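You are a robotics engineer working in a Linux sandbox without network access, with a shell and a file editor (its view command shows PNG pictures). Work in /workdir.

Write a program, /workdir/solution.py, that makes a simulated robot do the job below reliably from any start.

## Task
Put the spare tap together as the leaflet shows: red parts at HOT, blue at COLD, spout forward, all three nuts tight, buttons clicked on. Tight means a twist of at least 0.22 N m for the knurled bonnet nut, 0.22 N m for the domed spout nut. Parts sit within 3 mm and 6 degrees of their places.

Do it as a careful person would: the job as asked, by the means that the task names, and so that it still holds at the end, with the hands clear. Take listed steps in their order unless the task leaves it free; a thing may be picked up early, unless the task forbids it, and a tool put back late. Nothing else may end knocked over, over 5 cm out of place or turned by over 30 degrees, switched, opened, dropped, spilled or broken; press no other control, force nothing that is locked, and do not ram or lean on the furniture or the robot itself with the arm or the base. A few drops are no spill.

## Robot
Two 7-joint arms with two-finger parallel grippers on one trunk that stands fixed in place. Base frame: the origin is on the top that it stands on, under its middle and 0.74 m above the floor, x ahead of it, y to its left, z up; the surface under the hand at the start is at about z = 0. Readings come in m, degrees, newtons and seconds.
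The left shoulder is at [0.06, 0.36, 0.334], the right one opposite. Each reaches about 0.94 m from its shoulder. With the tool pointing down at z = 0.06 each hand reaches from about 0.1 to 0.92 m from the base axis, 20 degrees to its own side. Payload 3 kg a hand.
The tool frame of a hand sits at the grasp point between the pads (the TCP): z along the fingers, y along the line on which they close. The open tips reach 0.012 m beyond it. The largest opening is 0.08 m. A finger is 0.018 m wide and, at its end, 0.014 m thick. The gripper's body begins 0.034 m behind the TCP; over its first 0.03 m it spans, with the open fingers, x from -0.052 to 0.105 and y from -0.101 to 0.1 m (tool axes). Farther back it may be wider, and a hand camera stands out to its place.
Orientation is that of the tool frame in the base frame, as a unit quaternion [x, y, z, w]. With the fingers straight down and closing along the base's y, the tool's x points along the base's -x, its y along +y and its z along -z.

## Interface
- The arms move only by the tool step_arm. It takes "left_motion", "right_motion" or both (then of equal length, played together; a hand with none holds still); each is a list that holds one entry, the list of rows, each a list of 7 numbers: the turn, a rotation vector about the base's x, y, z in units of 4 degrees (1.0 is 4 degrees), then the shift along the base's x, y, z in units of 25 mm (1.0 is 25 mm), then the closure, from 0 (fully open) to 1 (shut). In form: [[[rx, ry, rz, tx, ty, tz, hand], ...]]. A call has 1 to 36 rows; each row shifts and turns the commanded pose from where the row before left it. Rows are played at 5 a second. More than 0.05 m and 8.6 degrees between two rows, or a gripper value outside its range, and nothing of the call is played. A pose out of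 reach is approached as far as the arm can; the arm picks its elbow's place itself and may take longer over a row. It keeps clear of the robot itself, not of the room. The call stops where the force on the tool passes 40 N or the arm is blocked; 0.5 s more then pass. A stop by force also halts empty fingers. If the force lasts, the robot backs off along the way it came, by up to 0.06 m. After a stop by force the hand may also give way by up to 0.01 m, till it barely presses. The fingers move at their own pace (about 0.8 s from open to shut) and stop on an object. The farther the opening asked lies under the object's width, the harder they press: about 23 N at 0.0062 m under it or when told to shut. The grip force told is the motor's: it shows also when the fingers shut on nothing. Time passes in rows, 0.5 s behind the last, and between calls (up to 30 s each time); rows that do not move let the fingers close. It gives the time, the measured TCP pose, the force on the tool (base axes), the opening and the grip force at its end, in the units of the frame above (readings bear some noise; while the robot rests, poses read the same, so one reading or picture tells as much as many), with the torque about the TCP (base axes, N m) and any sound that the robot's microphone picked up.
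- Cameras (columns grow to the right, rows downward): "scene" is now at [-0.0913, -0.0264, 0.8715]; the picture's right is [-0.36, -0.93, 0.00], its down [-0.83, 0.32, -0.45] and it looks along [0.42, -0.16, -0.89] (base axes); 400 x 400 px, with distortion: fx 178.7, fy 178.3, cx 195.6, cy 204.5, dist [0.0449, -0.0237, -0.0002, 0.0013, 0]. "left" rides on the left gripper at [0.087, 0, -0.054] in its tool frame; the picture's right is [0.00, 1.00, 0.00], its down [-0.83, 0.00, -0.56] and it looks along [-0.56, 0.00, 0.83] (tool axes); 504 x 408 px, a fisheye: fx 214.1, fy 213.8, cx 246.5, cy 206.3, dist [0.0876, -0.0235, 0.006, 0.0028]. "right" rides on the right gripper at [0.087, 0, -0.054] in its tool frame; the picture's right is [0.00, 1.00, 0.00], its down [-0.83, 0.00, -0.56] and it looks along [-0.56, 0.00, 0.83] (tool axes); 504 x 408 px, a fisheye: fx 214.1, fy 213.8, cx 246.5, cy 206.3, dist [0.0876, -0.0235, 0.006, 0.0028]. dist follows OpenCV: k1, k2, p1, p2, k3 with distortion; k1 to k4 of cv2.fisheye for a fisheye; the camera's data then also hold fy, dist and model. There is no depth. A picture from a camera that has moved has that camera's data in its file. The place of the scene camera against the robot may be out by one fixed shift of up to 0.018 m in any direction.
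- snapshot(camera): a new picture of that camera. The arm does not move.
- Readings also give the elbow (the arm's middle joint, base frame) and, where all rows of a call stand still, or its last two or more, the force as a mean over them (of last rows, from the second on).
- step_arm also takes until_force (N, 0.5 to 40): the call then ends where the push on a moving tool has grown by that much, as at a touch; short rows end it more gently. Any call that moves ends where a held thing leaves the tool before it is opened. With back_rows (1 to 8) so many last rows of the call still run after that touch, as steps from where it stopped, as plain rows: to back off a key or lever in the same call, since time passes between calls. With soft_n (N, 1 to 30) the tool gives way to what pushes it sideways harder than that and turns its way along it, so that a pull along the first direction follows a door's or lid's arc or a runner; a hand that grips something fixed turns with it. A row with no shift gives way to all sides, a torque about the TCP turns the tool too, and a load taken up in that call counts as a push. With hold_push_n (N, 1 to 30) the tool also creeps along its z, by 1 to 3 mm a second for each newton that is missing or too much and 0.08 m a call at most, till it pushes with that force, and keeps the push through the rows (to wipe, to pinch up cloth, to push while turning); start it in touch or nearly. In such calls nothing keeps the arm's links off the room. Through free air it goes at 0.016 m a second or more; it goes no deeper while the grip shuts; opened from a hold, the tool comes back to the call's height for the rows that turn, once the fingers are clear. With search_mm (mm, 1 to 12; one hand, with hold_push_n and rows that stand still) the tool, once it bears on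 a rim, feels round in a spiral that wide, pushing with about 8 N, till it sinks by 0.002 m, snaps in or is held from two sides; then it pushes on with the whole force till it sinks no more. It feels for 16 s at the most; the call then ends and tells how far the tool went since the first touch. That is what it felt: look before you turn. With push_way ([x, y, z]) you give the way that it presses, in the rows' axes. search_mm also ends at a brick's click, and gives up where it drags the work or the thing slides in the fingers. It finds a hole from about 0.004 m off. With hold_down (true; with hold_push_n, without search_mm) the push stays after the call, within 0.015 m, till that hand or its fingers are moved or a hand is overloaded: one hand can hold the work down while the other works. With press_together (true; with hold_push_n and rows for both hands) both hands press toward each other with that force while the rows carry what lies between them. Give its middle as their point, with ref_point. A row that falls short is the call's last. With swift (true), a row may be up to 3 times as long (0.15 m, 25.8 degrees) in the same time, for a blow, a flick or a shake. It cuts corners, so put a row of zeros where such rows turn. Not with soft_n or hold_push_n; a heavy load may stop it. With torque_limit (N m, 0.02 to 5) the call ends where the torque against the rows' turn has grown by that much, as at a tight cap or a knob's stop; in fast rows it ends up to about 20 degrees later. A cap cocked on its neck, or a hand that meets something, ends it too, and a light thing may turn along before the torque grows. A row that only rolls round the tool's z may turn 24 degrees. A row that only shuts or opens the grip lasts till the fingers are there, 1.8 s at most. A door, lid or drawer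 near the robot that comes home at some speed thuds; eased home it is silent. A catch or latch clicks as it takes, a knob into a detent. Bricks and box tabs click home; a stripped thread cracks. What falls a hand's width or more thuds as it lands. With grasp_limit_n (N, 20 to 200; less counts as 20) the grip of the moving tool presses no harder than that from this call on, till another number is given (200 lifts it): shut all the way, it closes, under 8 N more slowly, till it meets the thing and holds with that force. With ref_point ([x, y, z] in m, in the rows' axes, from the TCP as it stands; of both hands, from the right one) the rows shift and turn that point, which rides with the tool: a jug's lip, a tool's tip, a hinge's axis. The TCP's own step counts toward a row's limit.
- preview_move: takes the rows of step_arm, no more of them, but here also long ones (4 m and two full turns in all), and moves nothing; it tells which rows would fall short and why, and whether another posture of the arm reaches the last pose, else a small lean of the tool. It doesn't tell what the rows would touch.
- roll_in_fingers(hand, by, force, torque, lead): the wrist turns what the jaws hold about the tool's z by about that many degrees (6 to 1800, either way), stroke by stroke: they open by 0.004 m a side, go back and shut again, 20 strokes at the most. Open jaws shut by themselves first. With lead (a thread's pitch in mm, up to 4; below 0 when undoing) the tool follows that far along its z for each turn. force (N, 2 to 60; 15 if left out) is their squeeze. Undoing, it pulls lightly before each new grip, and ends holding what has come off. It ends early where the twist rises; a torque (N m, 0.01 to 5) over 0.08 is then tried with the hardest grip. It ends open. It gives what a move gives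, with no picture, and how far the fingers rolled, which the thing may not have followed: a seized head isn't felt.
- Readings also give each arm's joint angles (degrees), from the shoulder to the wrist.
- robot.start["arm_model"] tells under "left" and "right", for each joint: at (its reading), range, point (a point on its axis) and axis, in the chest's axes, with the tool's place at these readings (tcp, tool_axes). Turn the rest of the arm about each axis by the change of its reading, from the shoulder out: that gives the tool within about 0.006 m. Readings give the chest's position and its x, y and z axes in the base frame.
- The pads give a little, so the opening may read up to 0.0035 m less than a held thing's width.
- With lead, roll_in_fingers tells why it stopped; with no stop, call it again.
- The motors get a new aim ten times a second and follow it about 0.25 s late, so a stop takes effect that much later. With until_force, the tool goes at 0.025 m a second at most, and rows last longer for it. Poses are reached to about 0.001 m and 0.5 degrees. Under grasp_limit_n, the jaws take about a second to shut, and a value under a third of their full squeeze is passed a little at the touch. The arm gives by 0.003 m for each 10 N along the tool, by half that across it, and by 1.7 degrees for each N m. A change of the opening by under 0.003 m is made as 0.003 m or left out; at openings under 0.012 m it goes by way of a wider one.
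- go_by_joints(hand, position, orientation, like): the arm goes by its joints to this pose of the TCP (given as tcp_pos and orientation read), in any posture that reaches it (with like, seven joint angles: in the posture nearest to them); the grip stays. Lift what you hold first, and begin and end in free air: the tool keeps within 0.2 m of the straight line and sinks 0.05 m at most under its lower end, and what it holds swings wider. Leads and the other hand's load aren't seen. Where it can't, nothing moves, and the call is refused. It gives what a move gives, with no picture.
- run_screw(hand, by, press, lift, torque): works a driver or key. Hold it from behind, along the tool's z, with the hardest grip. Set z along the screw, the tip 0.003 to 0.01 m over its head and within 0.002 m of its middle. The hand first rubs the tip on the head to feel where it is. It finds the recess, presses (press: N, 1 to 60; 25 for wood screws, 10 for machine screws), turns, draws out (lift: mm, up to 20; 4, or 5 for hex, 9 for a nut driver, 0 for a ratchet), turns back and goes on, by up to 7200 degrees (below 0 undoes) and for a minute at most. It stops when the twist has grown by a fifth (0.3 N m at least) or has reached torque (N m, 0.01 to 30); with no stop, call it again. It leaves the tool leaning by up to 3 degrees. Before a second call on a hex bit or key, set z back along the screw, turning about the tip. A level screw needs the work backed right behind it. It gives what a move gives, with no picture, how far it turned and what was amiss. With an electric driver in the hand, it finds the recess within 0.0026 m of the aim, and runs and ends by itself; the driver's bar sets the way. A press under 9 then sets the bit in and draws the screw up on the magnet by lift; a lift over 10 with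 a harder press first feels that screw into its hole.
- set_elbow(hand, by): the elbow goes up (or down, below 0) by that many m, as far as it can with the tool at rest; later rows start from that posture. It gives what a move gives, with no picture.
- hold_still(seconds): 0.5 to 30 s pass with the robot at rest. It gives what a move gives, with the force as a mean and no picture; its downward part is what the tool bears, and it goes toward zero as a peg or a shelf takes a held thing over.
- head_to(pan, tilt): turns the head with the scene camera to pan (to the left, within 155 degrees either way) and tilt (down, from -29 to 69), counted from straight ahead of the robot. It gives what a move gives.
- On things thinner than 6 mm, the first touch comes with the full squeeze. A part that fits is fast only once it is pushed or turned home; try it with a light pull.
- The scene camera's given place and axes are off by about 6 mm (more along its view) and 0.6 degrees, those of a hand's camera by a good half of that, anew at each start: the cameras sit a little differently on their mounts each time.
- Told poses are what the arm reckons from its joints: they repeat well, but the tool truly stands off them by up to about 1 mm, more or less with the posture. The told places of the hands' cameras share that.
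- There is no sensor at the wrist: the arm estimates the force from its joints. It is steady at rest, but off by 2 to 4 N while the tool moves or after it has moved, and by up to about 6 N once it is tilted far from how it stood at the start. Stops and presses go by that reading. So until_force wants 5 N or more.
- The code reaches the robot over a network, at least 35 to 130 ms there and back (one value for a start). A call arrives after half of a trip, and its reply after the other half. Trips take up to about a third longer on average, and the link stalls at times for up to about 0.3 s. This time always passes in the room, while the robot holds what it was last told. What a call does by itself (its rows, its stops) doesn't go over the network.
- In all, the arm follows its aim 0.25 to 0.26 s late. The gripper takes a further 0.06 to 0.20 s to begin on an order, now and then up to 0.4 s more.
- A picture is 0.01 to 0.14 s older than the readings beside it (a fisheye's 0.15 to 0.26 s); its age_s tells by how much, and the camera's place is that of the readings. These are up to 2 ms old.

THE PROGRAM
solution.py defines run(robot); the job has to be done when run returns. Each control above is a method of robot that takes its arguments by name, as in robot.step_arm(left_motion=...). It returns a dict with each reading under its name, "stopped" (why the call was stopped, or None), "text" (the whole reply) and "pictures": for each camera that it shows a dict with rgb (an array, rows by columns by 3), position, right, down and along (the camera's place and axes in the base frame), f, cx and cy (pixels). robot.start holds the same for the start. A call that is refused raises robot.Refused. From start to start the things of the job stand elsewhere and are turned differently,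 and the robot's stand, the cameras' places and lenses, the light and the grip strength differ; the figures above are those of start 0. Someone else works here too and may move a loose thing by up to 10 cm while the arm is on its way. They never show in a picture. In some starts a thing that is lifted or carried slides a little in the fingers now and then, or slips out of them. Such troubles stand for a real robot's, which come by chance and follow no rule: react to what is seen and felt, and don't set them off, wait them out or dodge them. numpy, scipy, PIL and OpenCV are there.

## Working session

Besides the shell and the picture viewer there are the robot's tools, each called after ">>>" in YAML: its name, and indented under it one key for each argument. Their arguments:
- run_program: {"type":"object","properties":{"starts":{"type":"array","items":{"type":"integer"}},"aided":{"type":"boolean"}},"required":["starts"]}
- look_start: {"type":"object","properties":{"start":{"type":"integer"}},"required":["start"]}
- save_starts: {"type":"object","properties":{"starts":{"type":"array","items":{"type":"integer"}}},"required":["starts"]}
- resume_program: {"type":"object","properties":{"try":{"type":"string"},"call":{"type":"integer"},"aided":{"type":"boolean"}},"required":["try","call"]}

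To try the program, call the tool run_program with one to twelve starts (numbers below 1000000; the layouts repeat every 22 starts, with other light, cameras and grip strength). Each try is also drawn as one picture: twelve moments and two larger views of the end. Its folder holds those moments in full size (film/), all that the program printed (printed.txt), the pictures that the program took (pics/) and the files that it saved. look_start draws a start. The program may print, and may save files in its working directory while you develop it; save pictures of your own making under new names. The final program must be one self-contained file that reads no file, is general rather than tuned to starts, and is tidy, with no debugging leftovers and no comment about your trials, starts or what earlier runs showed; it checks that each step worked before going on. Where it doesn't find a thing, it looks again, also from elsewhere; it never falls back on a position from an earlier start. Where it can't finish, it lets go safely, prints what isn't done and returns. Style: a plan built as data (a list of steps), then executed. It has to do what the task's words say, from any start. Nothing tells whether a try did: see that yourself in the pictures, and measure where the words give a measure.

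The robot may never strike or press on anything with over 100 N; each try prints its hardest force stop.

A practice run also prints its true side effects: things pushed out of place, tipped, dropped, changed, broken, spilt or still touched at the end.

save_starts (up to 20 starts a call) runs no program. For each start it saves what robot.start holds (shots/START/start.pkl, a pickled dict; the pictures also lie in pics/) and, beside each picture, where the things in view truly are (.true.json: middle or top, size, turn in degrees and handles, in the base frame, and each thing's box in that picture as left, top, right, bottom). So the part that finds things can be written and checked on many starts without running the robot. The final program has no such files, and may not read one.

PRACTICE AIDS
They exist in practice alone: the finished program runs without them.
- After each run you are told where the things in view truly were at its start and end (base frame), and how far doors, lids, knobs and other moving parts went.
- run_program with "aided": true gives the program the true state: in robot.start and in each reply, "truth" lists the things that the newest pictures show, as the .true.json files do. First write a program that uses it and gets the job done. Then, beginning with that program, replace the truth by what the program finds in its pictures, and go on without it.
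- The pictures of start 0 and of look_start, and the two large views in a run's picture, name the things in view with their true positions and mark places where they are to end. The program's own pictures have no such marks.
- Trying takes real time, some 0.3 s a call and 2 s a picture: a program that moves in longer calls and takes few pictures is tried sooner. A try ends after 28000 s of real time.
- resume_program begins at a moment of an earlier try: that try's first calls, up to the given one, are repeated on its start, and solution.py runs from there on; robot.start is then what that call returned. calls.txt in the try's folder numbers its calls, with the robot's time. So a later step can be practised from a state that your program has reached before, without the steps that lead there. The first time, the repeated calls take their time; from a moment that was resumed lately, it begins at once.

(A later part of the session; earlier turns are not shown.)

```bash
cd /workdir; cat src/k_fit.py src/l_plan.py src/m_run.py; cat dev/fake.py dev/log.py dev/r1.py dev/v.sh
```

```text
# ---------------------------------------------------------------- fitting the parts

@dataclass(frozen=True)
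class Aim:
    """What the camera finds on a port: a shape round its axis, from which height up, and its tone."""
    shape: Shape
    low: float
    tone: object

    @property
    def top(self):
        return self.shape.skin[:, 2].max()


@dataclass(frozen=True, eq=False)
class Step:
    """One part onto one port.

    The part's foot is led down to the height rests, pushed with so many newtons, and belongs at the height home.
    It gets there by that push, with a click, by a drop or by screwing. A swivel turns the fitted spout forward.
    """
    kind: Kind
    port: str
    aim: Aim
    rests: float
    home: float
    push: float = 6.0
    by: str = "push"

    @property
    def name(self):
        place = "facing forward" if self.by == "swivel" else "on the post" if self.port == "post" else f"at {self.port.upper()}"
        return f"{self.kind.name} {place}"

    def placed(self, tap):
        """The part as it is to end."""
        return Sighting(self.kind, tap @ Pose(PORTS[self.port] * (1, 1, 0) + UP * self.home, turn("z", 180)))


THREAD_PITCH = 1.5 * MM
HOVER = 0.028
STROKE = 135        # the wrist's twist either side of its middle while screwing
DECK = 0.05
POST_TOP = Shape.turned([(102, 103.1, 12.35)], [(103.1, 7.4)])


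def port_colours(view, axis, low, high):
    """The colours on the side of a brass port that faces the camera, in level arcs between two heights."""
    toward = unit((view.pose.p - axis) * (1, 1, 0))
    arc = np.array([turn("z", angle) @ toward * PORT_RADIUS for angle in range(-35, 36, 7)])
    return view.colours(axis + arc + np.multiply.outer(np.arange(low, high, 0.002), UP)[:, None])[0]


def shows_home(view, step, axis):
    """Whether a picture shows the part on its place: by its colour, or else by how much of the brass port it hides."""
    look, top, hides = step.kind.look, PORTS[step.port][2], step.home + step.kind.height
    if look.tone in (red, blue):
        return silhouette([view], look.face, Pose(axis + UP * step.home), look.tone, look.contrast, level_shifts(0.003)).max() > 0.3
    bare = goldenness(port_colours(view, axis, hides + 0.005, top - 0.001)) > 0.08
    hidden = brass(port_colours(view, axis, DECK + 0.002, min(hides - 0.005, top))) < 0.25
    return step.kind.radius < PORT_RADIUS or (all(bare.mean(1) > 0.4) and hidden.sum() >= 0.7 * hidden.size)


class Fitter(Handler):
    """Carries out the steps of the plan."""

    def __init__(self, robot):
        super().__init__(robot)
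        self.axes = {}      # by step, of the port on which its part has been left
        self.turned = collections.Counter()     # by step, how far its nut has been screwed

    def attitudes(self, step, axis, grasp, relief):
        """A part's orientations on its port that leave the hand room in this grasp, the best first."""
        arm, options = self.worker, []
        for yaw in range(130, 231, 10) if step.kind is SPOUT else range(0, 360, 10):
            R = self.bench.tap.R @ turn("z", yaw)
            pose = Pose(axis + UP * step.rests, R) @ grasp
            hover = pose + UP * (step.aim.top + HOVER - step.rests)
            room = relief.body_room(arm, pose)
            if room >= 0.002 and arm.reaches(pose) and arm.reaches(hover):
                twist = STROKE if step.by == "screw" else arm.twist(arm.pose) / 2
                cost = abs(yaw - 180) / 5 if step.kind is SPOUT else abs(arm.twist(pose) - twist) / 60
                options.append((cost + BODY_COST[room] + 4 * ramp(min(map(arm.spare_reach, (pose, hover))), 0.01, 0), R))
        return [R for _, R in sorted(options, key=lambda option: option[0])]

    def come_over(self, step, axis, grasp):
        """Take the hand to where it holds a part over its port in this grasp; gives the part's orientation."""
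        relief = self.bench.relief(bare_port=step.port)
        for R in self.attitudes(step, axis, grasp, relief)[:6]:
            if self.try_go(self.worker, Pose(axis + UP * (step.aim.top + HOVER), R) @ grasp, relief):
                return R
        raise Trouble(f"the hand has no room for the {step.name}")

    def sight_port(self, step, axis):
        """The port's axis as the camera sees it past what the hand holds."""
        arm = self.worker
        views = self.look_twice(arm, axis, self.bench.relief(bare_port=step.port))
        self.check_grip(arm)
        for view in views:
            view.blank(view.tool @ arm.held.skin)
        pose, share = fit_pose(views, step.aim.shape, Pose(axis), upright(views), (5, 3, 2, 1.5),
                               creases=False, tone=step.aim.tone, spacing=0.7 * MM, lowest=step.aim.low)
        return pose.p * (1, 1, 0) if share > 0.1 and length(pose.p - axis) < 0.006 else axis

    def lower(self, step, axis, R):
        """Lead the part down onto its place and push it home; gives the port's axis."""
        arm, axis = self.worker, self.sight_port(step, axis)

        def with_foot_at(height):
            return Pose(axis + UP * height, R) @ arm.held.pose.inverse()

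        def is_down():
            return "snap" in arm.heard if step.by == "click" else (arm.pose @ arm.held.pose).p[2] < step.rests + 0.003
        arm.move(with_foot_at(step.aim.top + 0.006), 0.012)
        arm.heard = ""
        for push in (step.push, step.push * 1.4):
            arm.feel(with_foot_at(step.rests - (step.by != "drop") * (0.002 + 0.0003 * push)), push, 1.5 * MM)
            if is_down():
                break
        else:
            arm.play([arm.pose] * 2, hold_push_n=max(step.push, 8), search_mm=4, push_way=[0, 0, -1])
        self.check_grip(arm)
        if not is_down():
            raise Trouble(f"the {step.name} does not go in")
        return axis

    def line_up(self, axis, R, height):
        """Hold the spout's hub upright over its post by looks down the bore; gives the post's axis."""
        arm, shifts = self.worker, level_shifts(0.005, 0.15 * MM)
        for _ in range(4):
            arm.move(Pose(axis + UP * height, R) @ arm.held.pose.inverse(), 0.008)
            view = arm.look()
            spout = hub_in_view(view, view.tool @ arm.held.pose)
            if spout is None:
                raise Trouble("the spout's hub is not where the hand should hold it")
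            arm.held.pose = arm.pose.inverse() @ spout
            axis = axis + shifts[silhouette([view], POST_TOP, Pose(axis), None, 12, shifts).argmax()]
            if length((spout.p - axis)[:2]) < 0.5 * MM and angle_between(spout.R[:, 2], UP) < 0.8:
                break
        return axis

    def lower_spout(self, step, axis, R):
        """Lead the spout's hub down its post till it is home, or at least safely on; gives the post's axis."""
        arm = self.worker
        for _ in range(3):
            for clearance in (HOVER, 0.007):
                axis = self.line_up(axis, R, step.aim.top + clearance)
            for _ in range(2):
                if not arm.feel(Pose(axis + UP * step.rests, R) @ arm.held.pose.inverse(), step.push, 1.5 * MM):
                    break
            self.check_grip(arm)
            if (arm.pose @ arm.held.pose).p[2] < step.aim.top - 0.018:
                return axis
        raise Trouble("the spout does not go onto its post")

    def press_home(self, step, axis):
        """Push a ring or hub that is stuck on the post down, with a fingertip on either side."""
        arm, top = self.worker, max(step.home + step.kind.height, 0.076)
        arm.closure = 1 - 2 * (PORT_RADIUS + 0.002) / FULL_OPENING
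        grasp = Pose(UP * 0.012, pointing_down())
        R = self.come_over(replace(step, kind=RING, rests=top), axis, grasp)
        arm.feel(Pose(axis + UP * (top - 0.003), R) @ grasp, 12, 2 * MM)
        self.withdraw(arm)

    def screw(self, step, axis):
        """Run the nut down its thread in strokes of the wrist until it twice resists at once, and tighten it."""
        arm, grip = self.worker, step.kind.grip
        grasp = part_grasp(step.kind, 0, 0)
        low = step.home + grasp.p[2] + 0.001

        def stroke(twist, height, stride, **options):
            start, angle = arm.pose, twist - arm.twist(arm.pose)
            count = max(1, int(np.ceil(abs(angle) / stride)))
            shift = vec(*axis[:2], height) - start.p
            arm.play([Pose(start.p + shift * k / count, turn("z", angle * k / count) @ start.R)
                      for k in range(1, count + 1)], **options)
            return arm.twist(start) - arm.twist(arm.pose)

        def take_hold():
            arm.set_opening(grip.width + 1.4 * PLAY)
            stroke(STROKE, low + THREAD_PITCH * 0.6, 22)
            self.close_on(arm, Sighting(step.kind, grasp.inverse()), grip.width, squeeze=32)
        if not arm.held:
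            arm.closure = 1 - (grip.width + 1.4 * PLAY) / FULL_OPENING
            arm.feel(Pose(axis + UP * step.rests, self.come_over(step, axis, grasp)) @ grasp, 8, 4 * MM)
            take_hold()
        strokes = []
        while len(strokes) < 2 or max(strokes[-2:]) > 45:
            if len(strokes) == 12:
                raise Trouble(f"the {step.name} does not come tight")
            lead = (arm.twist(arm.pose) + STROKE) / 360 * THREAD_PITCH
            strokes.append(stroke(-STROKE, arm.pose.p[2] - lead, 12, give=4, torque_limit=0.35))
            self.turned[step] += strokes[-1]
            take_hold()
        stroke(STROKE - 70, low, 4, give=4)
        if self.turned[step] < 600:
            raise Trouble(f"the {step.name} binds before it is home")

    def withdraw(self, arm):
        arm.move(arm.within_reach(arm.pose + UP * 0.05), 0.012)

    def confirm(self, step, axis):
        """See that the part is on its place; a second and third look are from other sides."""
        view = self.worker.look()
        for heading in (150, 210):
            if view and shows_home(view, step, axis):
                return
            if step.by == "drop":
                self.press_home(step, axis)
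            view = self.peek(axis, heading, 0.1)
        if not (view and shows_home(view, step, axis)):
            raise Trouble(f"the {step.name} does not show on its place")

    def sight_fitted_spout(self, spout):
        """Bring the record of the spout on its post up to date."""
        views = [view for heading in (100, 260) for view in [self.peek(spout.middle, heading, 0.1)] if view]
        poses = [Pose(spout.pose.p, turn("z", yaw) @ spout.pose.R) for yaw in range(-60, 61, 3)]
        pose = max(poses, key=lambda pose: silhouette(views, SPOUT_SHAPE, pose, whiteness, 0.25)[0]) if views else None
        seen = pose and fit_spout(views, pose)
        if not seen or seen.score < FAINT or length((seen.pose.p - spout.pose.p)[:2]) > 0.005:
            raise Trouble("the spout does not show on its post")
        spout.pose = seen.pose

    def swing(self, spout, angle):
        """Take the fitted spout by its tube and turn it round the post."""
        relief = self.bench.relief(without=[spout])
        poses = [Pose(spout.pose.p, turn("z", part) @ spout.pose.R) for part in np.linspace(0, angle, int(abs(angle) / 2) + 2)]
        for approach in itertools.islice(unlike(self.approaches(spout)), 60):
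            arm, path = approach.arm, [pose @ approach.grasp for pose in poses]
            arm.closure = 1 - (approach.width + PLAY) / FULL_OPENING
            if (all(map(arm.reaches, path)) and self.is_clear(arm, path, relief, 0.002)
                    and self.try_go(arm, arm.within_reach(path[0] + UP * LIFT), relief, path)):
                break
        else:
            raise Trouble("no arm finds a way to turn the spout")
        if not arm.feel(path[0], 8, 4 * MM):
            arm.set_opening(approach.width - 0.001)
            arm.play(path + path[-1:], give=4, until_force=20)
            arm.set_opening(approach.width + PLAY)
        self.withdraw(arm)

    def swivel(self, step):
        """See that the spout is down on its post and faces forward, and put right what is not so."""
        spout = next(seen for seen in self.bench.fitted if seen.kind is SPOUT)
        goal = step.placed(self.bench.tap).pose
        for _ in range(5):
            self.sight_fitted_spout(spout)
            angle = wrap(bearing(goal.R[:, 0]) - bearing(spout.pose.R[:, 0]))
            if abs(angle) > 2.5:
                self.swing(spout, angle)
            elif spout.pose.p[2] > step.home + 0.004:
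                self.press_home(step, goal.p * (1, 1, 0))
            else:
                return
        raise Trouble("the spout does not come to its place")

    def carry_out(self, step):
        """Do what is left to do of a step, and check it."""
        arm = self.worker
        if step.by == "swivel":
            return self.swivel(step)
        if step not in self.axes:
            self.fetch(step.kind)
            axis = step.placed(self.bench.tap).pose.p * (1, 1, 0)
            R = self.come_over(step, axis, arm.held.pose.inverse())
            self.axes[step] = (self.lower_spout if step.kind is SPOUT else self.lower)(step, axis, R)
            self.bench.fitted.append(Sighting(step.kind, Pose(axis + UP * step.home, R)))
        try:
            if step.by == "screw":
                self.screw(step, self.axes[step])
        finally:
            if arm.held:
                self.let_go(arm)
        self.withdraw(arm)
        if step.kind is not SPOUT:
            self.confirm(step, self.axes[step])

    def clear_the_way(self, plan):
        """Find all parts, and move aside those that the hand could hardly take up once the steps before theirs are done."""
        plan = [step for step in plan if step.by != "swivel"]
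        self.assembled = [step.placed(self.bench.tap) for step in plan]
        for kind in (SPOUT, *KINDS):
            turns = [index for index, step in enumerate(plan) if step.kind is kind]
            for seen in self.find(kind, len(turns)):
                later = self.approaches(seen, coming=self.assembled[:turns[-1]])
                if not later or later[0].cost > AWKWARD:
                    now = self.approaches(seen)
                    if now and (not later or now[0].cost < later[0].cost - 4):
                        self.move_aside(seen)

    def recover(self):
        """Back off after a trouble, and set down what a hand still holds."""
        for arm in self.arms:
            lost = arm.held and not arm.grips() and self.let_go(arm)
            if arm.pose.p[2] < 0.16:
                self.withdraw(arm)
            if arm.held:
                self.set_aside(arm)
            elif lost:
                self.look_for(lost)

    def insist(self, action, *arguments):
        """Do something, and after a trouble try again a few times; tells whether it was done."""
        for attempt in range(6):
            try:
                if attempt and self.bench:
                    self.recover()
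                action(*arguments)
                return True
            except (Trouble, self.robot.Refused) as trouble:
                print(f"Trouble: {trouble}.")
        return False

    def stand_down(self):
        """Set down what a hand still holds, and take the hands out of the way."""
        if self.bench:
            self.recover()
            for arm in self.arms:
                self.go(arm, arm.parking, park=False)


# ---------------------------------------------------------------- the plan

SIDES = {"hot": red, "cold": blue}
VALVE = Aim(Shape.turned([(50, 61.4, 12.7)]), 0.052, yellowness)
FLANGE = {side: Aim(Shape.turned([(62, 64.5, 12.1), (64.5, 106.6, 4.4)]), 0.062, colour) for side, colour in SIDES.items()}
STEM = {side: Aim(FLANGE[side].shape, 0.072, colour) for side, colour in SIDES.items()}
STEM_END = {side: Aim(Shape.turned([(100, 106.6, 4.4)]), 0.102, colour) for side, colour in SIDES.items()}
POST = Aim(Shape.turned([(50, 103.1, 12.35)]), 0.07, yellowness)
POST_END = Aim(POST.shape, 0.097, yellowness)

PLAN = [
    *(Step(SEAT, side, VALVE, 0.056, 0.036) for side in SIDES),
    Step(RED_CARTRIDGE, "hot", VALVE, 0.048, 0.048),
    Step(BLUE_CARTRIDGE, "cold", VALVE, 0.048, 0.048),
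    *(Step(BONNET_NUT, side, FLANGE[side], 0.056, 0.052, by="screw") for side in SIDES),
    *(Step(KNOB, side, STEM[side], 0.070, 0.070, push=12) for side in SIDES),
    Step(RED_BUTTON, "hot", STEM_END["hot"], 0.102, 0.102, push=16, by="click"),
    Step(BLUE_BUTTON, "cold", STEM_END["cold"], 0.102, 0.102, push=16, by="click"),
    Step(DIVERTER, "post", POST, 0.080, 0.080),
    Step(RING, "post", POST, 0.088, 0.050, by="drop"),
    Step(SPOUT, "post", POST, 0.062, 0.058, by="drop"),
    Step(SPOUT, "post", POST, 0.058, 0.058, by="swivel"),
    Step(RING, "post", POST_END, 0.088, 0.088),
    Step(DOMED_NUT, "post", POST_END, 0.100, 0.096, by="screw"),
    Step(SPOUT, "post", POST_END, 0.058, 0.058, by="swivel"),
]


def run(robot):
    fitter, left_to_do = Fitter(robot), list(PLAN)
    if fitter.insist(fitter.survey):
        fitter.insist(fitter.clear_the_way, PLAN)
        while left_to_do and fitter.insist(fitter.carry_out, left_to_do[0]):
            left_to_do.pop(0)
    fitter.insist(fitter.stand_down)
    for step in left_to_do:
        print(f"Not done: {step.name}.")
    if not left_to_do:
        print("The tap is assembled.")
from data import *
import lib
class Fake:
    def __init__(s,start):
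        s.start=start; s.st=dict(start); s.n=0; s.rows=0
    def set_elbow(s,**k): return dict(s.st,text='')
    def preview_move(s,**k): return {'text':''}
    def step_arm(s,**k):
        s.n+=1
        for side in('left','right'):
            if side+'_motion' in k:
                p=np.array(s.st[side+'_tcp_pos']); R=Rotation.from_quat(s.st[side+'_orientation'])
                for r in k[side+'_motion'][0]:
                    assert length(r[3:6])*0.025<0.0501 and (length(r[:3])*4<8.6 or length(r[:2])<0.05),r
                    p=p+np.array(r[3:6])*0.025; R=Rotation.from_rotvec(np.array(r[:3])*4,degrees=True)*R; s.rows+=1
                s.st[side+'_tcp_pos']=p; s.st[side+'_orientation']=R.as_quat(); s.st[side+'_opening']=0.08*(1-r[6])
        return dict(s.st,stopped='t' if 'torque_limit' in k else None,text='heard: snap')
class F(Fitter):
    def look_closely(s,arm,seen,relief):
        P=arm.polar(arm.pose); a=s.A[0]; print(arm.side[0],seen.kind.name.split()[-1],*(seen.pose.p[:2]*1000).round().astype(int),'L%.0f c%.0f'%(length(P[3:5]),a.cost)+(' off%.0f'%(a.off_middle*1000) if a.off_middle else ''),end=';') if a.cost>8 or not a.suits else None; return seen
    def take(s,seen,A): s.A=A; return super().take(seen,A)
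    def look_for(s,seen):
        if seen not in s.bench.loose: seen.score=.9; s.bench.loose.append(seen)
    def scan(s,p,h=0): return []
    def find(s,kind,count=1):
        f=[x for x in s.bench.sightings(kind) if x.score>.38][:count]
        if not f: print('MISSING',kind.name,end=';')
        return f or [Sighting(kind,Pose(vec(.4,-.65,0)))]
    def sight_port(s,st,axis): return axis
    def line_up(s,axis,R,h): s.worker.move(Pose(axis+UP*h,R)@s.worker.held.pose.inverse()); return axis
    def confirm(s,*a): pass
    def screw(s,*a): pass
    def sight_fitted_spout(s,sp):
        if not all(s.peek(sp.middle,h,.1) for h in (100,260)): print('NOPEEK',end=';')
    def swing(s,sp,a): print('swing%.0f'%a,end=';'); super().swing(sp,a); sp.pose=Pose(sp.pose.p,turn('z',a)@sp.pose.R)
    def pass_spout(s,g,t,ap,gr): print(' pass',ap,round(TUBE.local(gr.p)[0]*1000),round(roll_round_tube(gr)),end=';'); super().pass_spout(g,t,ap,gr)
    @staticmethod
    def check_grip(a): pass
class V0:
    tool=Pose(np.zeros(3))
    def blank(s,p): pass
Arm.look=lambda s:V0()

import os
def setup(s):
    f=F(Fake(pickle.load(open(f'/workdir/shots/{s%22}/start.pkl','rb')))); f.helper,f.worker=f.arms; f.sweep(); path=f'/workdir/dev/bench{s}.pkl'
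    if not os.path.exists(path):
        V,tap,T,C=scene(s); W=[v for v in V if v.tag in('survey','calib')]
        b=Bench(tap,f.arms,W); b.take_stock(W); N=lambda L:[(x.kind.name,x.pose.p,x.pose.R,x.score) for x in L]
        pickle.dump(dict(tap=(tap.p,tap.R),fixtures=b.fixtures.astype(np.float16),clutter=b.clutter.astype(np.float16),loose=N(b.loose)),open(path,'wb'))
    st=pickle.load(open(path,'rb'))
    b=f.bench=Bench.__new__(Bench); b.tap=Pose(*st['tap']); b.fixtures=st['fixtures'].astype(np.float32); b.clutter=st['clutter'].astype(np.float32)
    b.loose=[Sighting(BYNAME[n],Pose(p,R),sc) for n,p,R,sc in st['loose']]; b.fitted=[]; b.snags=[]; b.top=st.get('top',TABLE.xy[...,1]>-.55); b.inspected=[]
    return f
def picture(f):
    b=f.bench; h=b.relief().grown[0.0]; im=cv2.applyColorMap((np.sqrt(h.clip(0,.15)/.15)*255).astype(np.uint8),cv2.COLORMAP_VIRIDIS)[...,::-1].copy()
    im[(b.clutter>.5)&(h<=0)]=(130,60,60); im=im[::-1,::-1].copy()
    for x in b.loose:
        i,j=TABLE.cells(x.pose.p); cv2.putText(im,x.kind.name.split()[-1][:4]+'%d'%(x.score*10),(im.shape[1]-int(j)-14,im.shape[0]-int(i)-8),0,.36,(255,255,255),1)
    return im[60:]
if __name__=='__main__':
  for s in map(int,sys.argv[1:]):
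    f=setup(s); print('START',s,end=': ')
    t0=time.time()
    for a,st in [(f.clear_the_way,PLAN)]+[(f.carry_out,st) for st in PLAN]:
        try: a(st)
        except (Trouble,StopIteration) as e: print('TROUBLE',e,end=''); f.worker.held=f.helper.held=None
        print(end='|')
    print(' %.0fs'%(time.time()-t0),flush=True)
import pickle, traceback, time as _time, zlib
np.set_printoptions(precision=1, suppress=True, linewidth=200)
class Spy:
    """dev: logs calls, keeps pictures and truth"""
    def __init__(s, robot):
        s.r = robot; s.start = robot.start; s.Refused = robot.Refused; s.shots = []; s.truth = []; s.tag = ''; s.t = 0; s.f = open('calls.log', 'w'); s.n = 0; s.step = None
    def __getattr__(s, name):
        def call(**kw):
            r = getattr(s.r, name)(**kw); s.n += 1
            if 'time_s' in r: s.t = r['time_s']
            if 'right_joint angles' in r: s.q = {k: np.array(r[k + '_joint angles']) for k in ('left', 'right')}
            if r.get('truth'): s.truth = r['truth']
            if name == 'snapshot': s.last = r['pictures'][kw['camera']]; s.truth = r.get('truth') or []
            side = 'left' if 'left_motion' in kw else 'right'
            extra = [l for l in r['text'].split('\n') if l.startswith(('heard', 'stopped')) or 'would fall' in l]
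            o = {k: v for k, v in kw.items() if 'motion' not in k}
            if name == 'step_arm':
                m = np.array(kw[side + '_motion'][0]); g = lambda k: np.array(r[f'{side}_{k}'])
                print(s.n, f'{s.t:.0f}', s.tag, side[0], len(m), 'rz%.0f dz%.1f c%.2f' % (m[:, 2].sum() * 4, m[:, 5].sum() * 25, m[-1, 6]), o or '', g('tcp_pos') * 1000, 'F', g('wrist_force'), 'Tz%.2f' % g('wrist_torque')[2], 'op%.1f gf%.0f' % (g('opening') * 1000, g('gripper_force')), [e[:60] for e in extra] or '', ('\n   TEXT ' + r['text'].split('time_s')[0][:500]) if 'search_mm' in kw else '', file=s.f, flush=True)
            elif name != 'preview_move' or extra: print(s.n, name, o, [e[:200] for e in extra], file=s.f, flush=True)
            return r
        return call
SPY = None
def say(*a, quiet=True):
    if not quiet: print(f'[{SPY.n} {SPY.t:.0f}s]', *a, flush=True)
    print(f'## [{SPY.n} {SPY.t:.0f}s]', *a, file=SPY.f, flush=True)
KEY = dict(zip(KINDS + (SPOUT,), ['rubber valve seat', 'red cart', 'blue cart', 'bonnet', 'acrylic knob', 'red index', 'blue index', 'diverter', 'bearing ring', 'domed', 'swivel spout']))
MID = dict(zip(KINDS + (SPOUT,), [vec(0, 0, z * MM) for z in (6, 30, 30, 8, 16, 5, 5, 17, 4, 13)] + [vec(.08, 0, .036)]))
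def err(kind, pose):
    c = pose @ MID[kind]; T = [t for t in SPY.truth if KEY[kind] in t['name']]
    if not T: return 'no truth'
    t = min(T, key=lambda t: length(t['centre'] - c))
    return f"true-est {(t['centre'] - c) * 1000} tilt {t['tilt']}/{angle_between(pose.R[:, 2], UP):.0f}" + (f" yaw {t['yaw']}/{bearing(pose.R[:, 0]) + 90:.0f}" if kind is SPOUT else '')
def hook(cls, name, after=None, before=None):
    old = getattr(cls, name); static = isinstance(cls.__dict__.get(name), staticmethod)
    def new(*a, **k):
        tag = SPY.tag
        if name != 'look': SPY.tag = name
        if before: before(*a, **k)
        try: r = old(*a, **k)
        finally: SPY.tag = tag
        if after: after(r, *a, **k)
        return r
    setattr(cls, name, staticmethod(new) if static else new)
def _look(v, arm):
    c = dict(SPY.last); c['rgb'] = cv2.imencode('.png', c['rgb'])[1]
    c.update(p=arm.pose.p, R=arm.pose.R, opening=arm.opening, cor=arm.correction, gain=arm.gain, side=arm.side, q=SPY.q[arm.side], tag=SPY.tag, n=SPY.n, truth=SPY.truth, step=getattr(SPY, 'step', None),
             held=arm.held and (arm.held.kind.name, arm.held.pose.p, arm.held.pose.R))
    with open('shots.pkl', 'ab') as f: pickle.dump(c, f)
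    if arm.held and SPY.truth and SPY.tag != 'look_twice': say('   held', err(arm.held.kind, arm.pose @ arm.held.pose), 'op%.1f' % (arm.opening * 1000), quiet=True)
hook(Arm, 'look', _look)
def _survey(r, s):
    say('tap', s.bench.tap.p * 1000, round(bearing(s.bench.tap.R[:, 0]), 2), [(a.correction * 1000) for a in s.arms])
    say(' '.join(f'{x.kind.name}:{x.score:.2f}({x.pose.p[0]*1000:.0f},{x.pose.p[1]*1000:.0f})' for x in s.bench.loose))
hook(Scout, 'survey', _survey)
hook(Scout, 'scan', before=lambda s, p, *a: say('  scan', p * 1000))
hook(Scout, 'sweep'); hook(Scout, 'round_the_tap')
hook(Handler, 'look_closely', lambda r, s, arm, seen, relief: say('  close', seen.kind.name, seen.pose.p[:2] * 1000, arm.side, 'lean%.0f' % angle_between(-arm.pose.R[:, 2], UP), r and f'{r.score:.2f} moved {(r.pose.p - seen.pose.p)[:2] * 1000} ' + err(r.kind, r.pose)))
hook(Handler, 'take', lambda r, s, *a: r and (r.arm.look(), None))
hook(Handler, 'set_aside', lambda r, s, arm: say('  set aside', s.bench.loose[-1].kind.name, s.bench.loose[-1].pose.p * 1000))
hook(Handler, 'pass_spout', lambda r, s, g, t, *a: t.look(), before=lambda s, g, t, apart, gr: say('  pass', g.side, apart, 'stations', TUBE.local(g.held.pose.inverse().p)[0] * 1000 // 1, TUBE.local(gr.p)[0] * 1000 // 1, 'roll %.0f' % roll_round_tube(gr)))
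hook(Fitter, 'sight_port', lambda r, s, step, axis: say('  port', (r - axis)[:2] * 1000))
hook(Handler, 'move_aside', before=lambda s, x: say('  aside', x.kind.name))
hook(Fitter, 'come_over')
hook(Fitter, 'lower', lambda r, s, step, *a: say('  foot %.1f' % ((s.worker.pose @ s.worker.held.pose).p[2] * 1000 - step.rests * 1000), s.worker.force, s.worker.heard))
hook(Fitter, 'confirm', lambda r, s, step, axis: say('  done', err(step.kind, Pose(axis + UP * step.home))))
_sh = shows_home
def shows_home(*a):
    r = _sh(*a)
    if not r: say('  NOTHOME')
    return r
hook(Fitter, 'line_up'); hook(Fitter, 'press_home', before=lambda *a: say('  PRESS')); hook(Fitter, 'swing', before=lambda s, sp, a: say('  swing %.1f' % a))
hook(Fitter, 'lower_spout', lambda r, s, step, *a: say('  foot %.1f' % ((s.worker.pose @ s.worker.held.pose).p[2] * 1000 - step.rests * 1000), s.worker.force))
hook(Fitter, 'sight_fitted_spout', lambda r, s, sp: say('  spout z%.1f' % (sp.pose.p[2] * 1000), err(SPOUT, sp.pose)))
hook(Fitter, 'screw', lambda r, s, step, axis: say('  turned %.0f' % s.turned[step]))
_ti = Trouble.__init__
def _trouble(s, *a):
    _ti(s, *a); say('TROUBLE', a[0][:90], '@', '>'.join(f.name for f in traceback.extract_stack()[-9:-1] if f.name not in ('new', 'run', 'insist', '<module>')))
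Trouble.__init__ = _trouble
def _step(s, step):
    SPY.step = PLAN.index(step); say('STEP', SPY.step, step.name)
    b = s.bench; N = lambda L: [(x.kind.name, x.pose.p, x.pose.R, x.score) for x in L]
    pickle.dump(dict(n=SPY.n, tap=(b.tap.p, b.tap.R), fixtures=b.fixtures.astype(np.float16), clutter=b.clutter.astype(np.float16), top=b.top, shown=b.shown.astype(np.float16), inspected=b.inspected, loose=N(b.loose), fitted=N(b.fitted), cor=[a.correction for a in s.arms], gain=[a.gain for a in s.arms], closure=[a.closure for a in s.arms], worker=s.arms.index(s.worker)), open(f'state{SPY.step}.pkl', 'wb'))
hook(Fitter, 'carry_out', before=_step)
def brief():
    import sys
    t, e, tb = sys.exc_info()
    return f'{t.__name__}: {e} @ ' + ' > '.join(f'{f.name}:{f.lineno}' for f in traceback.extract_tb(tb) if f.name not in ('new', 'run'))

def restore(f, path):
    st = pickle.load(open(path, 'rb')); N = lambda L: [Sighting(BYNAME[n], Pose(p, R), sc) for n, p, R, sc in L]
    b = f.bench = Bench.__new__(Bench); b.tap = Pose(*st['tap']); b.fixtures = st['fixtures'].astype(np.float32); b.clutter = st['clutter'].astype(np.float32)
    b.top = st.get('top', TABLE.xy[..., 1] > -0.5); b.snags = []; b.shown = st['shown'].astype(np.float32); b.inspected = st['inspected']; f.assembled = [s.placed(b.tap) for s in PLAN if s.by != 'swivel']; b.loose, b.fitted = N(st['loose']), N(st['fitted']); f.worker = f.arms[st['worker']]; f.helper = f.arms[1 - st['worker']]
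    for a, c, g, k in zip(f.arms, st['cor'], st['gain'], st['closure']): a.correction, a.gain, a.closure = c, g, k
BYNAME = {k.name: k for k in KINDS + (SPOUT,)}

_run = run
def run(robot):
    global SPY
    SPY = Spy(robot)
    try: _run(SPY)
    except Exception: say(SPY.step, brief(), quiet=False)
    say('end', quiet=False)
#!/bin/bash
# v.sh RUNGLOB [from step]: compact log
for d in /workdir/runs/$1*; do echo "== $(basename $d)"; grep -h "##" $d/calls.log | grep -v "spout:\|seat:" | sed -E 's/^## \[[0-9]+ [0-9]+s\] +//; s/true-est//; s/ tilt 0\/0//; s/ +/ /g; s/\[ /[/g' | tr '\n' ';' | sed 's/STEP/\n/g' | awk -v f=${2:-0} 'NR==1&&f==0 || NR>1&&$1>=f'; echo; done
```

```bash
cd /workdir; cat src/d_parts.py; cat dev/data.py dev/ds.py dev/r3.py dev/res.sh dev/build.sh
```

```text
# ---------------------------------------------------------------- the small parts

@dataclass(frozen=True)
class Look:
    """What stands out of a part in a picture: a face, by its tone and that much contrast, and marks.

    A mark is (tone, height, band of radii, band to compare it with, contrast between the two), in mm.
    crisp is the share of the outline that edges draw in a good picture.
    """
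    face: Shape
    tone: object
    contrast: float
    marks: tuple
    crisp: float = 0.28


@dataclass(frozen=True)
class Grip:
    """The fingertips' height over the part's foot, the width there, the squeeze and the most lean."""
    height: float
    width: float
    squeeze: float = 200.0
    lean: float = 30.0


@dataclass(frozen=True, eq=False)
class Kind:
    name: str
    shape: Shape
    grip: Grip
    look: Look

    @property
    def height(self):
        """At the axis that it stands or turns on."""
        return self.shape.skin[np.linalg.norm(self.shape.skin[:, :2], axis=1) < 0.02, 2].max()

    @property
    def radius(self):
        return max(radius for _, _, radius in self.shape.pieces)


@dataclass(eq=False)
class Sighting:
    kind: Kind
    pose: Pose
    score: float = 1.0

    @property
    def skin(self):
        return self.pose @ self.kind.shape.skin

    @property
    def middle(self):
        return self.pose @ self.kind.shape.skin.mean(0)


def cartridge(name, colour):
    shape = Shape.turned([(0, 14, 8.5), (14, 16.5, 12.1), (16.5, 58.6, 4.4)])
    marks = (colour, 15, (0, 11), (18, 22), 0.6), (colour, 55, (0, 3), (18, 22), 0.5)
    return Kind(name, shape, Grip(0.042, 0.009), Look(shape, colour, 0.4, marks))


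def button(name, colour):
    shape = Shape.turned([(0, 9.2, 8.6)])
    return Kind(name, shape, Grip(0.002, 0.018), Look(shape, colour, 0.4, ((colour, 7, (0, 7), (11, 14), 0.6),)))


SEAT = Kind("rubber seat", Shape.turned([(0, 11, 8.7)], [(11, 3.8)]), Grip(0.006, 0.0175, squeeze=20),
            Look(Shape.turned([(0, 11, 8.7)]), darkness, 0.3, ((darkness, 8, (3, 8), (11, 15), 0.45),)))
RED_CARTRIDGE, BLUE_CARTRIDGE = cartridge("red cartridge", red), cartridge("blue cartridge", blue)
BONNET_NUT = Kind("bonnet nut", Shape.turned([(0, 15, 16.8)], [(15, 6.7)]), Grip(0.009, 0.035, lean=0),
                  Look(Shape.turned([(14.5, 15, 16.8)], [(15, 6.7)]), whiteness, 0.3,
                       ((whiteness, 15, (9, 15), (20, 24), 0.45), (whiteness, 15, (8, 11), (0, 4), 0.7))))
KNOB = Kind("knob", Shape.turned([(0, 5, 20.4), (5, 29.4, 22.4)], [(31.9, 4.4)]), Grip(0.014, 0.046),
            Look(Shape.turned([(4, 30, 21.5)], [(31.9, 4.4)]), whiteness, 0.07,
                 ((whiteness, 28, (7, 17), (28, 33), 0.15), (whiteness, 32, (6, 12), (0, 2.5), 0.4)), crisp=0.15))
RED_BUTTON, BLUE_BUTTON = button("red button", red), button("blue button", blue)
DIVERTER = Kind("diverter", Shape.turned([(0, 21, 7.3), (21, 33, 3.9)]), Grip(0.025, 0.008, lean=21),
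                Look(Shape.turned([(2, 21, 7.3)]), goldenness, 0.15,
                     ((goldenness, 17, (3, 7), (12, 16), 0.25), (whiteness, 33, (0, 3), (6, 9), 0.4))))
RING = Kind("bearing ring", Shape.turned([(0, 7, 18.9)], [(0, 13.4), (7, 13.4)]), Grip(0.001, 0.038),
            Look(Shape.turned([(5, 7, 18.9)], [(5, 13.4), (7, 13.4)]), whiteness, 0.3,
                 ((whiteness, 7, (14.5, 18), (21, 25), 0.45), (whiteness, 7, (14.5, 18), (7, 11), 0.45))))
DOMED_NUT = Kind("domed nut", Shape.turned([(0, 19.5, 19), (19.5, 22, 17.2)]), Grip(0.004, 0.038, lean=0),
                 Look(Shape.turned([(20, 21.5, 17.4)]), whiteness, 0.3,
                      ((whiteness, 22, (0, 6), (22, 26), 0.45), (whiteness, 22, (11, 16), (20, 24), 0.45))))
KINDS = (SEAT, RED_CARTRIDGE, BLUE_CARTRIDGE, BONNET_NUT, KNOB, RED_BUTTON, BLUE_BUTTON, DIVERTER, RING, DOMED_NUT)
SURE, LIKELY, FAINT = 0.65, 0.48, 0.22      # scores of sightings


def upright(views):
    """The spread for fitting a thing that stands; several views also tell how far the camera's height is out."""
    return [0.003, 0.003, 0.0012 if len(views) > 1 else FIXED] + [FIXED] * 3


def mark_maps(views, kinds, grid, foot=0.0):
    """For each kind, how well its marks show over each cell, from 0 to 1."""
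    def show(layer, marks):
        tones = {tone: tone(layer.rgb) for tone in {mark[0] for mark in marks}}
        return [np.tanh((layer.mean(tones[tone], *vec(*inside) * MM) - layer.mean(tones[tone], *vec(*outside) * MM)) / contrast)
                for tone, _, inside, outside, contrast in marks]
    every, maps = {mark for kind in kinds for mark in kind.look.marks}, {}
    for height in {mark[1] for mark in every}:
        marks = [mark for mark in every if mark[1] == height]
        shown = fuse(views, grid, foot + height * MM, functools.partial(show, marks=marks), len(marks), 0.018, 0.5)
        maps.update(zip(marks, shown.clip(0)))
    return {kind: np.prod([maps[mark] for mark in kind.look.marks], axis=0) ** (1 / len(kind.look.marks)) for kind in kinds}


def sight(views, kind, pose, reaches):
    """A part drawn onto the edges near this pose, scored by how well its outline shows."""
    look = kind.look
    fitted, share = fit_pose(views, kind.shape, pose, upright(views), reaches)
    score = silhouette(views, look.face, fitted, look.tone, look.contrast)[0] * ramp(share, 0.05, look.crisp)
    return Sighting(kind, Pose(vec(*fitted.p[:2], pose.p[2])), float(score))


def overlap(one, other):
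    return length((one.pose.p - other.pose.p)[:2]) < 0.8 * (one.kind.radius + other.kind.radius)


def sight_parts(views, grid, known):
    """The small parts that stand on the table, outside the known cells; the best seen first."""
    found = []
    for kind, marks in mark_maps(views, KINDS, grid).items():
        for score, xy in grid.peaks(marks * ~known, 0.012, 0.4)[:8]:
            near = nearest_views(views, vec(*xy, 0), 4)
            if near:
                found.append(sight(near, kind, Pose(vec(*xy, 0)), (3, 2, 1.5)))
                found[-1].score *= score
    kept = []
    for seen in sorted(found, key=lambda seen: -seen.score):
        if seen.score > FAINT and not any(overlap(seen, other) for other in kept):
            kept.append(seen)
    return kept


def level_shifts(reach, step=0.6 * MM):
    steps = np.arange(-reach, reach + step / 2, step)
    return np.array([(x, y, 0) for x in steps for y in steps if np.hypot(x, y) <= reach])


def sight_again(views, seen, reach=0.006):
    """A part's exact place, near where it was seen."""
    look, shifts = seen.kind.look, level_shifts(reach)
    pose = seen.pose + shifts[silhouette(views, look.face, seen.pose, look.tone, look.contrast, shifts).argmax()]
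    return sight(views, seen.kind, pose, (2.5, 2, 1.5))


import sys; sys.path.insert(0,'/workdir/dev')
from lib import *; import pickle, glob, time, cam, re
np.set_printoptions(precision=2,suppress=True,linewidth=200)
def load():
    D={}
    for f in sorted(glob.glob('/workdir/runs/*/data.pkl')):
        D[int(re.search(r'start(\d+)',f).group(1))]=pickle.load(open(f,'rb'))
    return dict(sorted(D.items()))
def draw(view,shape,pose,half=60,scale=4,**kw):
    c=view.project(pose@np.mean([(a+b)/2 for a,b,r in shape.pieces],0))
    M=np.array([[scale,0,(half-c[0])*scale],[0,scale,(half-c[1])*scale]],float)
    im=cv2.warpAffine(view.rgb,M,(2*half*scale,2*half*scale),flags=cv2.INTER_CUBIC).clip(0,255).astype(np.uint8)
    P,_=shape.outline(pose.local(view.pose.p),**kw)
    for u,v in (view.project(pose@P)-c+half)*scale:
        cv2.circle(im,(int(u*16),int(v*16)),12,(255,0,255),-1,cv2.LINE_AA,4)
    return im[::-1,::-1].copy()
def scene(s,D=None):
    d=(D or load())[s]; f=f'/workdir/dev/cal{s}.pkl'
    import os
    if os.path.exists(f): C=pickle.load(open(f,'rb'))
    else:
        C={}
        for side in ('right','left'):
            V=[View(c,c['p'],0.08,np.zeros(6),1.0) for c in d['shots'] if c['tag'] in('calib','survey','close') and c['side']==side and (c['tag']=='calib' or length(c['position'][:2]-d['tap'][0][:2])<0.25)]
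            cor,tap,sh=calibrate(V,Pose(*d['tap']),0.005); C[side]=(cor,tap.p,tap.R,sh,white_balance(V,tap))
        pickle.dump(C,open(f,'wb'))
    V=[]
    for c in d['shots']:
        v=View(c,c['p'],c['opening'],C[c['side']][0],C[c['side']][4]); v.tag=c['tag']; v.side=c['side']; v.name=c.get('name'); v.centre=c.get('centre'); V.append(v)
    return V,Pose(*C['right'][1:3]),d['truth'],C
def flat(v,x,y,z,half,res):
    n=int(round(half/res)); g=np.arange(-n,n+1)*res; X,Y=np.meshgrid(x-g,y-g,indexing='ij')
    return v.colours(np.stack([X,Y,np.full_like(X,z)],-1))[0].clip(0,255).astype(np.uint8)
def shots(run):
    out=[]; f=open(glob.glob(f'/workdir/runs/{run}/shots.pkl')[0],'rb')
    while True:
        try: c=pickle.load(f)
        except EOFError: break
        c['rgb']=cv2.imdecode(c['rgb'],1); out.append(c)
    last={c['side']:c for c in out}
    V=[]
    for c in out:
        early=c['step'] is None; k=last[c['side']] if early else c
        v=View(c,c['p'],c['opening'],k['cor'],k['gain'])
        for a in('tag','side','n','truth','step','opening'): setattr(v,a,c[a])
        v.arm=Pose(c['p'],c['R']); v.held=c['held'] and Sighting(BYNAME[c['held'][0]],Pose(*c['held'][1:]),1); v.pic=c
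        V.append(v)
    return V
BYNAME={k.name:k for k in KINDS+(SPOUT,)}
def u8(v): return v.rgb.clip(0,255).astype(np.uint8)[::-1,::-1].copy()
from data import *
import layouts
RUN={s:f'034_start{s}' for s in range(2,8)}; RUN.update({s:f'037_start{s}' for s in (0,8,11,12,13,14)}); RUN.update({s:f'038_start{s}' for s in (15,16,17,18,19,10)}); RUN[1]='026_start1'; RUN[9]='029_start9'
KEY = dict(zip(KINDS + (SPOUT,), ['rubber valve seat', 'red cart', 'blue cart', 'bonnet', 'acrylic knob', 'red index', 'blue index', 'diverter', 'bearing ring', 'domed', 'swivel spout']))
def pics(run):
    out=[]; f=open(f'/workdir/runs/{run}/shots.pkl','rb')
    while True:
        try: out.append(pickle.load(f))
        except EOFError: return out
def truth(s):
    T={}
    for t in layouts.truth(s)+[t for c in pics(RUN[s]) if c['tag'] in('sweep','round_the_tap') for t in c['truth']]:
        T[(t['name'],round(t['centre'][0],2),round(t['centre'][1],2))]=t
    return list(T.values())
def state(s,k=0): return pickle.load(open(f'/workdir/runs/{RUN[s]}/state{k}.pkl','rb'))
def survey(s): return [v for v in shots(RUN[s]) if v.tag in('sweep','round_the_tap','survey') and v.step is None]
def whatis(T,p,r=0.012):
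    t=min(T,key=lambda t:length(vec(*t['centre'][:2])-p[:2])); d=length(vec(*t['centre'][:2])-p[:2])
    return (t['name'] if d<r else None),d
class A0:
    def __init__(s,y): s.shoulder=vec(0.06,y,0.334)
def tap_of(s):
    if s==9: return Pose(vec(.39,-.2,0))
    return Pose(*state(s)['tap'])
def bench(s,V=None):
    V=V or survey(s); tap=tap_of(s); W=[v for v in V if v.tag=='sweep']
    b=Bench(tap,[A0(.36),A0(-.36)],W); U=W+[v for v in V if v.tag!='sweep' and v.side=='right']; b.take_stock(U); return b,U
def report(s,b,T):
    out=[]
    for x in b.loose:
        p=x.pose.p; n=x.kind.name; sc=x.score
        if n=='spout':
            t=[t for t in T if 'swivel' in t['name']][0]; out.append('spout%.2f e%.0f'%(sc,1000*length(x.pose@vec(.08,0,.036)-t['centre']))); continue
        nm,d=whatis(T,p); ok=nm and KEY[x.kind] in nm
        if not ok:
            if length(p-b.tap.p)<.5: out.append(f'F:{n.split()[-1]}{sc:.2f}({p[0]*1000:.0f},{p[1]*1000:.0f})')
        elif sc<0.7: out.append(f'{n.split()[-1]}{sc:.2f}')
    for k in KINDS+(SPOUT,):
        need=2 if k in(SEAT,BONNET_NUT,KNOB,RING) else 1
        have=sum(1 for x in b.loose if x.kind is k and (k is SPOUT or KEY[k] in (whatis(T,x.pose.p)[0] or '')))
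        if have<need: out.append('MISS '+k.name)
    print(s,' '.join(out),flush=True)
def save(s,b):
    N=lambda L:[(x.kind.name,x.pose.p,x.pose.R,x.score) for x in L]
    pickle.dump(dict(tap=(b.tap.p,b.tap.R),fixtures=b.fixtures.astype(np.float16),clutter=b.clutter.astype(np.float16),top=b.top,loose=N(b.loose)),open(f'/workdir/dev/bench{s}.pkl','wb'))
if __name__=='__main__':
    for s in map(int,sys.argv[1:]):
        b,U=bench(s); report(s,b,truth(s)); save(s,b)

def run(robot):
    global SPY
    SPY = Spy(robot); f = Fitter(SPY)
    restore(f, STATE); first = int(STATE.split('state')[-1][:-4])
    try:
        for step in PLAN[first:globals().get('LAST', 99)]:
            if not f.insist(f.carry_out, step): break
        f.insist(f.stand_down); say('finished', quiet=False)
    except Exception:
        say(SPY.step, brief(), quiet=False)
#!/bin/bash
# res.sh RUN STEP [runner]: build a resuming solution with the state embedded
cd /workdir; python - "$@" <<'P'
import sys,pickle,zlib,base64,glob,os
d=glob.glob(f'/workdir/runs/{sys.argv[1]}*')[0]; raw=open(f'{d}/state{sys.argv[2]}.pkl','rb').read()
open('/tmp/st.py','w').write(f"\nimport base64\nSTATE='state{sys.argv[2]}.pkl'\nopen(STATE,'wb').write(zlib.decompress(base64.b64decode({base64.b64encode(zlib.compress(raw))!r})))\n")
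print(os.path.basename(d),'call',pickle.loads(raw)['n'])
P
dev/build.sh solution.py dev/log.py /tmp/st.py ${3:-dev/r3.py}
#!/bin/bash
# usage: build.sh out extra...
cd /workdir; out=$1; shift; cat src/[a-y]_*.py "$@" > $out
```

```bash
cd /workdir; cat src/c_tz_room.py; grep -n "def hand_boxes" -A16 src/*.py | cut -d- -f3-; cat dev/t51.py
```

```text
# ---------------------------------------------------------------- the things that stand about

SPOUT_REST = ((-113, -36, 0), (113, 36, 14)), ((-102, -16, 14), (-64, 16, 46)), ((64, -16, 14), (102, 16, 46))
CARTRIDGE_HOLDER = (((-80, -20, 0), (80, 20, 13)),)
LEAFLET_SLOPE, LEAFLET_HEIGHT = 2.0, 0.27


def wood(rgb):
    r, g, b = np.moveaxis(rgb, -1, 0) + 6
    return ramp(r / b, 1.15, 1.5) * ramp(r / g, 1.05, 1.2)


def paper(rgb):
    r, g, b = np.moveaxis(rgb, -1, 0) + 6
    return ramp(b / r, 1.3, 1.17) * ramp(g / r, 0.84, 0.9) * ramp(g / r, 1.17, 1.1)


def find_board(views, grid, boxes, known):
    """The frame of a wooden board, whose first box is its plate, or None."""
    half = vec(*boxes[0][1]) * MM
    brown, *edge = fuse(views, grid, half[2], lambda layer: [wood(layer.rgb), *layer.edge], 3)
    best = 0.15, None
    for yaw in range(0, 180, 3):
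        turned, (cos, sin) = Turned(grid, yaw), turn("z", 2 * yaw)[:2, 0]
        facing, plate = turned.of(np.float32(edge[0] * cos + edge[1] * sin)), turned.of(brown * ~known)
        sides = [-turned.strip(facing, (half[0], 0.002), (0, side * half[1])).clip(-1, 0) for side in (1, -1)]
        ends = sum(turned.strip(facing, (0.002, half[1]), (side * half[0], 0)) for side in (1, -1)).clip(0, 2) / 2
        inside, share = turned.strip(plate, half[:2]), np.prod(half[:2] / (half[:2] + 0.01))
        round_it = (turned.strip(plate, half[:2] + 0.01) - share * inside) / (1 - share)
        score = turned.back(np.float32(np.cbrt(sides[0] * sides[1] * ends) * inside ** 2 * (1.2 - round_it)))
        if score.max() > best[0]:
            best = score.max(), Pose(vec(*grid.xy.reshape(-1, 2)[score.argmax()], 0), turn("z", yaw))
    return best[1]


def leaflet_heights(views, grid, known):
    """Heights of the leaflets: sheets that lean back from a straight white edge on the table."""
    def cells(span):
        return round(span / grid.cell)
    tone, white = fuse(views, grid, 0.0, lambda layer: [whiteness(layer.rgb) - 4, paper(layer.rgb)], 2)
    rise = np.roll(tone, -cells(0.004), 0) - np.roll(tone, cells(0.004), 0)
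    edge = (rise > 0.18) & (np.roll(white, -cells(0.004), 0) > 0.75)
    edge = ndimage.binary_opening(ndimage.maximum_filter(edge, (3, 1)), np.ones((1, cells(0.05))))
    sheet = ndimage.uniform_filter(white, (cells(0.1), cells(0.02)))
    foot = edge & (np.roll(sheet, -cells(0.05), 0) > 0.45) & ~known
    feet, count = ndimage.label(ndimage.binary_dilation(foot, np.ones((3, cells(0.04)))))
    heights = np.zeros(grid.shape)
    for label in range(1, count + 1):
        points = grid.xy[foot & (feet == label)]
        slope, offset = stats.siegelslopes(points[:, 0], points[:, 1])
        points = points[np.abs(points[:, 0] - offset - slope * points[:, 1]) < 0.005]
        slope, offset = np.polyfit(points[:, 1], points[:, 0], 1)
        back, along = unit(vec(1, -slope)), unit(vec(slope, 1))
        beside = np.maximum((points @ along).min() - grid.xy @ along, grid.xy @ along - (points @ along).max())
        behind = (grid.xy - (offset, 0)) @ back + 0.002
        heights = np.maximum(heights, (beside < 0.002) * np.clip(behind * LEAFLET_SLOPE, 0, LEAFLET_HEIGHT))
    return heights


def clutter(views, grid):
    """From 0 to 1, how much each cell differs from the bare surface round it."""
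    picture = np.dstack(fuse(views, grid, 0.006, lambda layer: np.moveaxis(layer.rgb, -1, 0), 3)).clip(0, 255)
    change = np.log(picture + 20) - np.log(cv2.medianBlur(picture.astype(np.uint8), 41) + 20.0)
    return ramp(np.abs(change).mean(-1) + np.ptp(change, axis=-1), 0.3, 0.5)


src/b_view.py:7:def hand_boxes(opening):
    """The hand as boxes in the tool frame: (low corner, high corner)."""
    gap = opening / 2 / MM
    boxes = [((-23, -103, -70), (23, 103, -34)), ((-32, -103, -108), (32, 103, -60)),
             ((-54, -18, -80), (-28, 18, -42)), ((72, -15, -83), (108, 15, -46)),
             ((28, -6, -100), (75, 6, -66)), ((-47, -47, -215), (47, 47, -108)),
             ((-25, -92, -152), (25, 92, -108))]
    for near, far, low, high, half in ((0, 15, -8, 12, 9.5), (4, 21, -18, -6, 10), (10, 27, -34, -16, 11)):
        boxes.append(((-half, gap + near, low), (half, gap + far, high)))
        boxes.append(((-half, -gap - far, low), (half, -gap - near, high)))
    return np.array(boxes, float) * MM


def box_points(low, high, spacing):
    axes = [np.linspace(a, b, int(np.ceil((b - a) / spacing)) + 1) for a, b in zip(low, high)]
    grid = np.stack(np.meshgrid(*axes, indexing="ij"), -1)
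    skin = np.ones(grid.shape[:3], bool)
from fake import *
L=[]
for s in map(int,sys.argv[1:]):
    im=picture(setup(s))[:,40:520].copy(); cv2.putText(im,str(s),(4,16),0,.6,(255,0,0),2); L.append(im[:310])
L+=[L[0]*0]*(-len(L)%3)
cv2.imwrite('/tmp/m.png',np.vstack([np.hstack(L[i:i+3]) for i in range(0,len(L),3)])[...,::-1])
```

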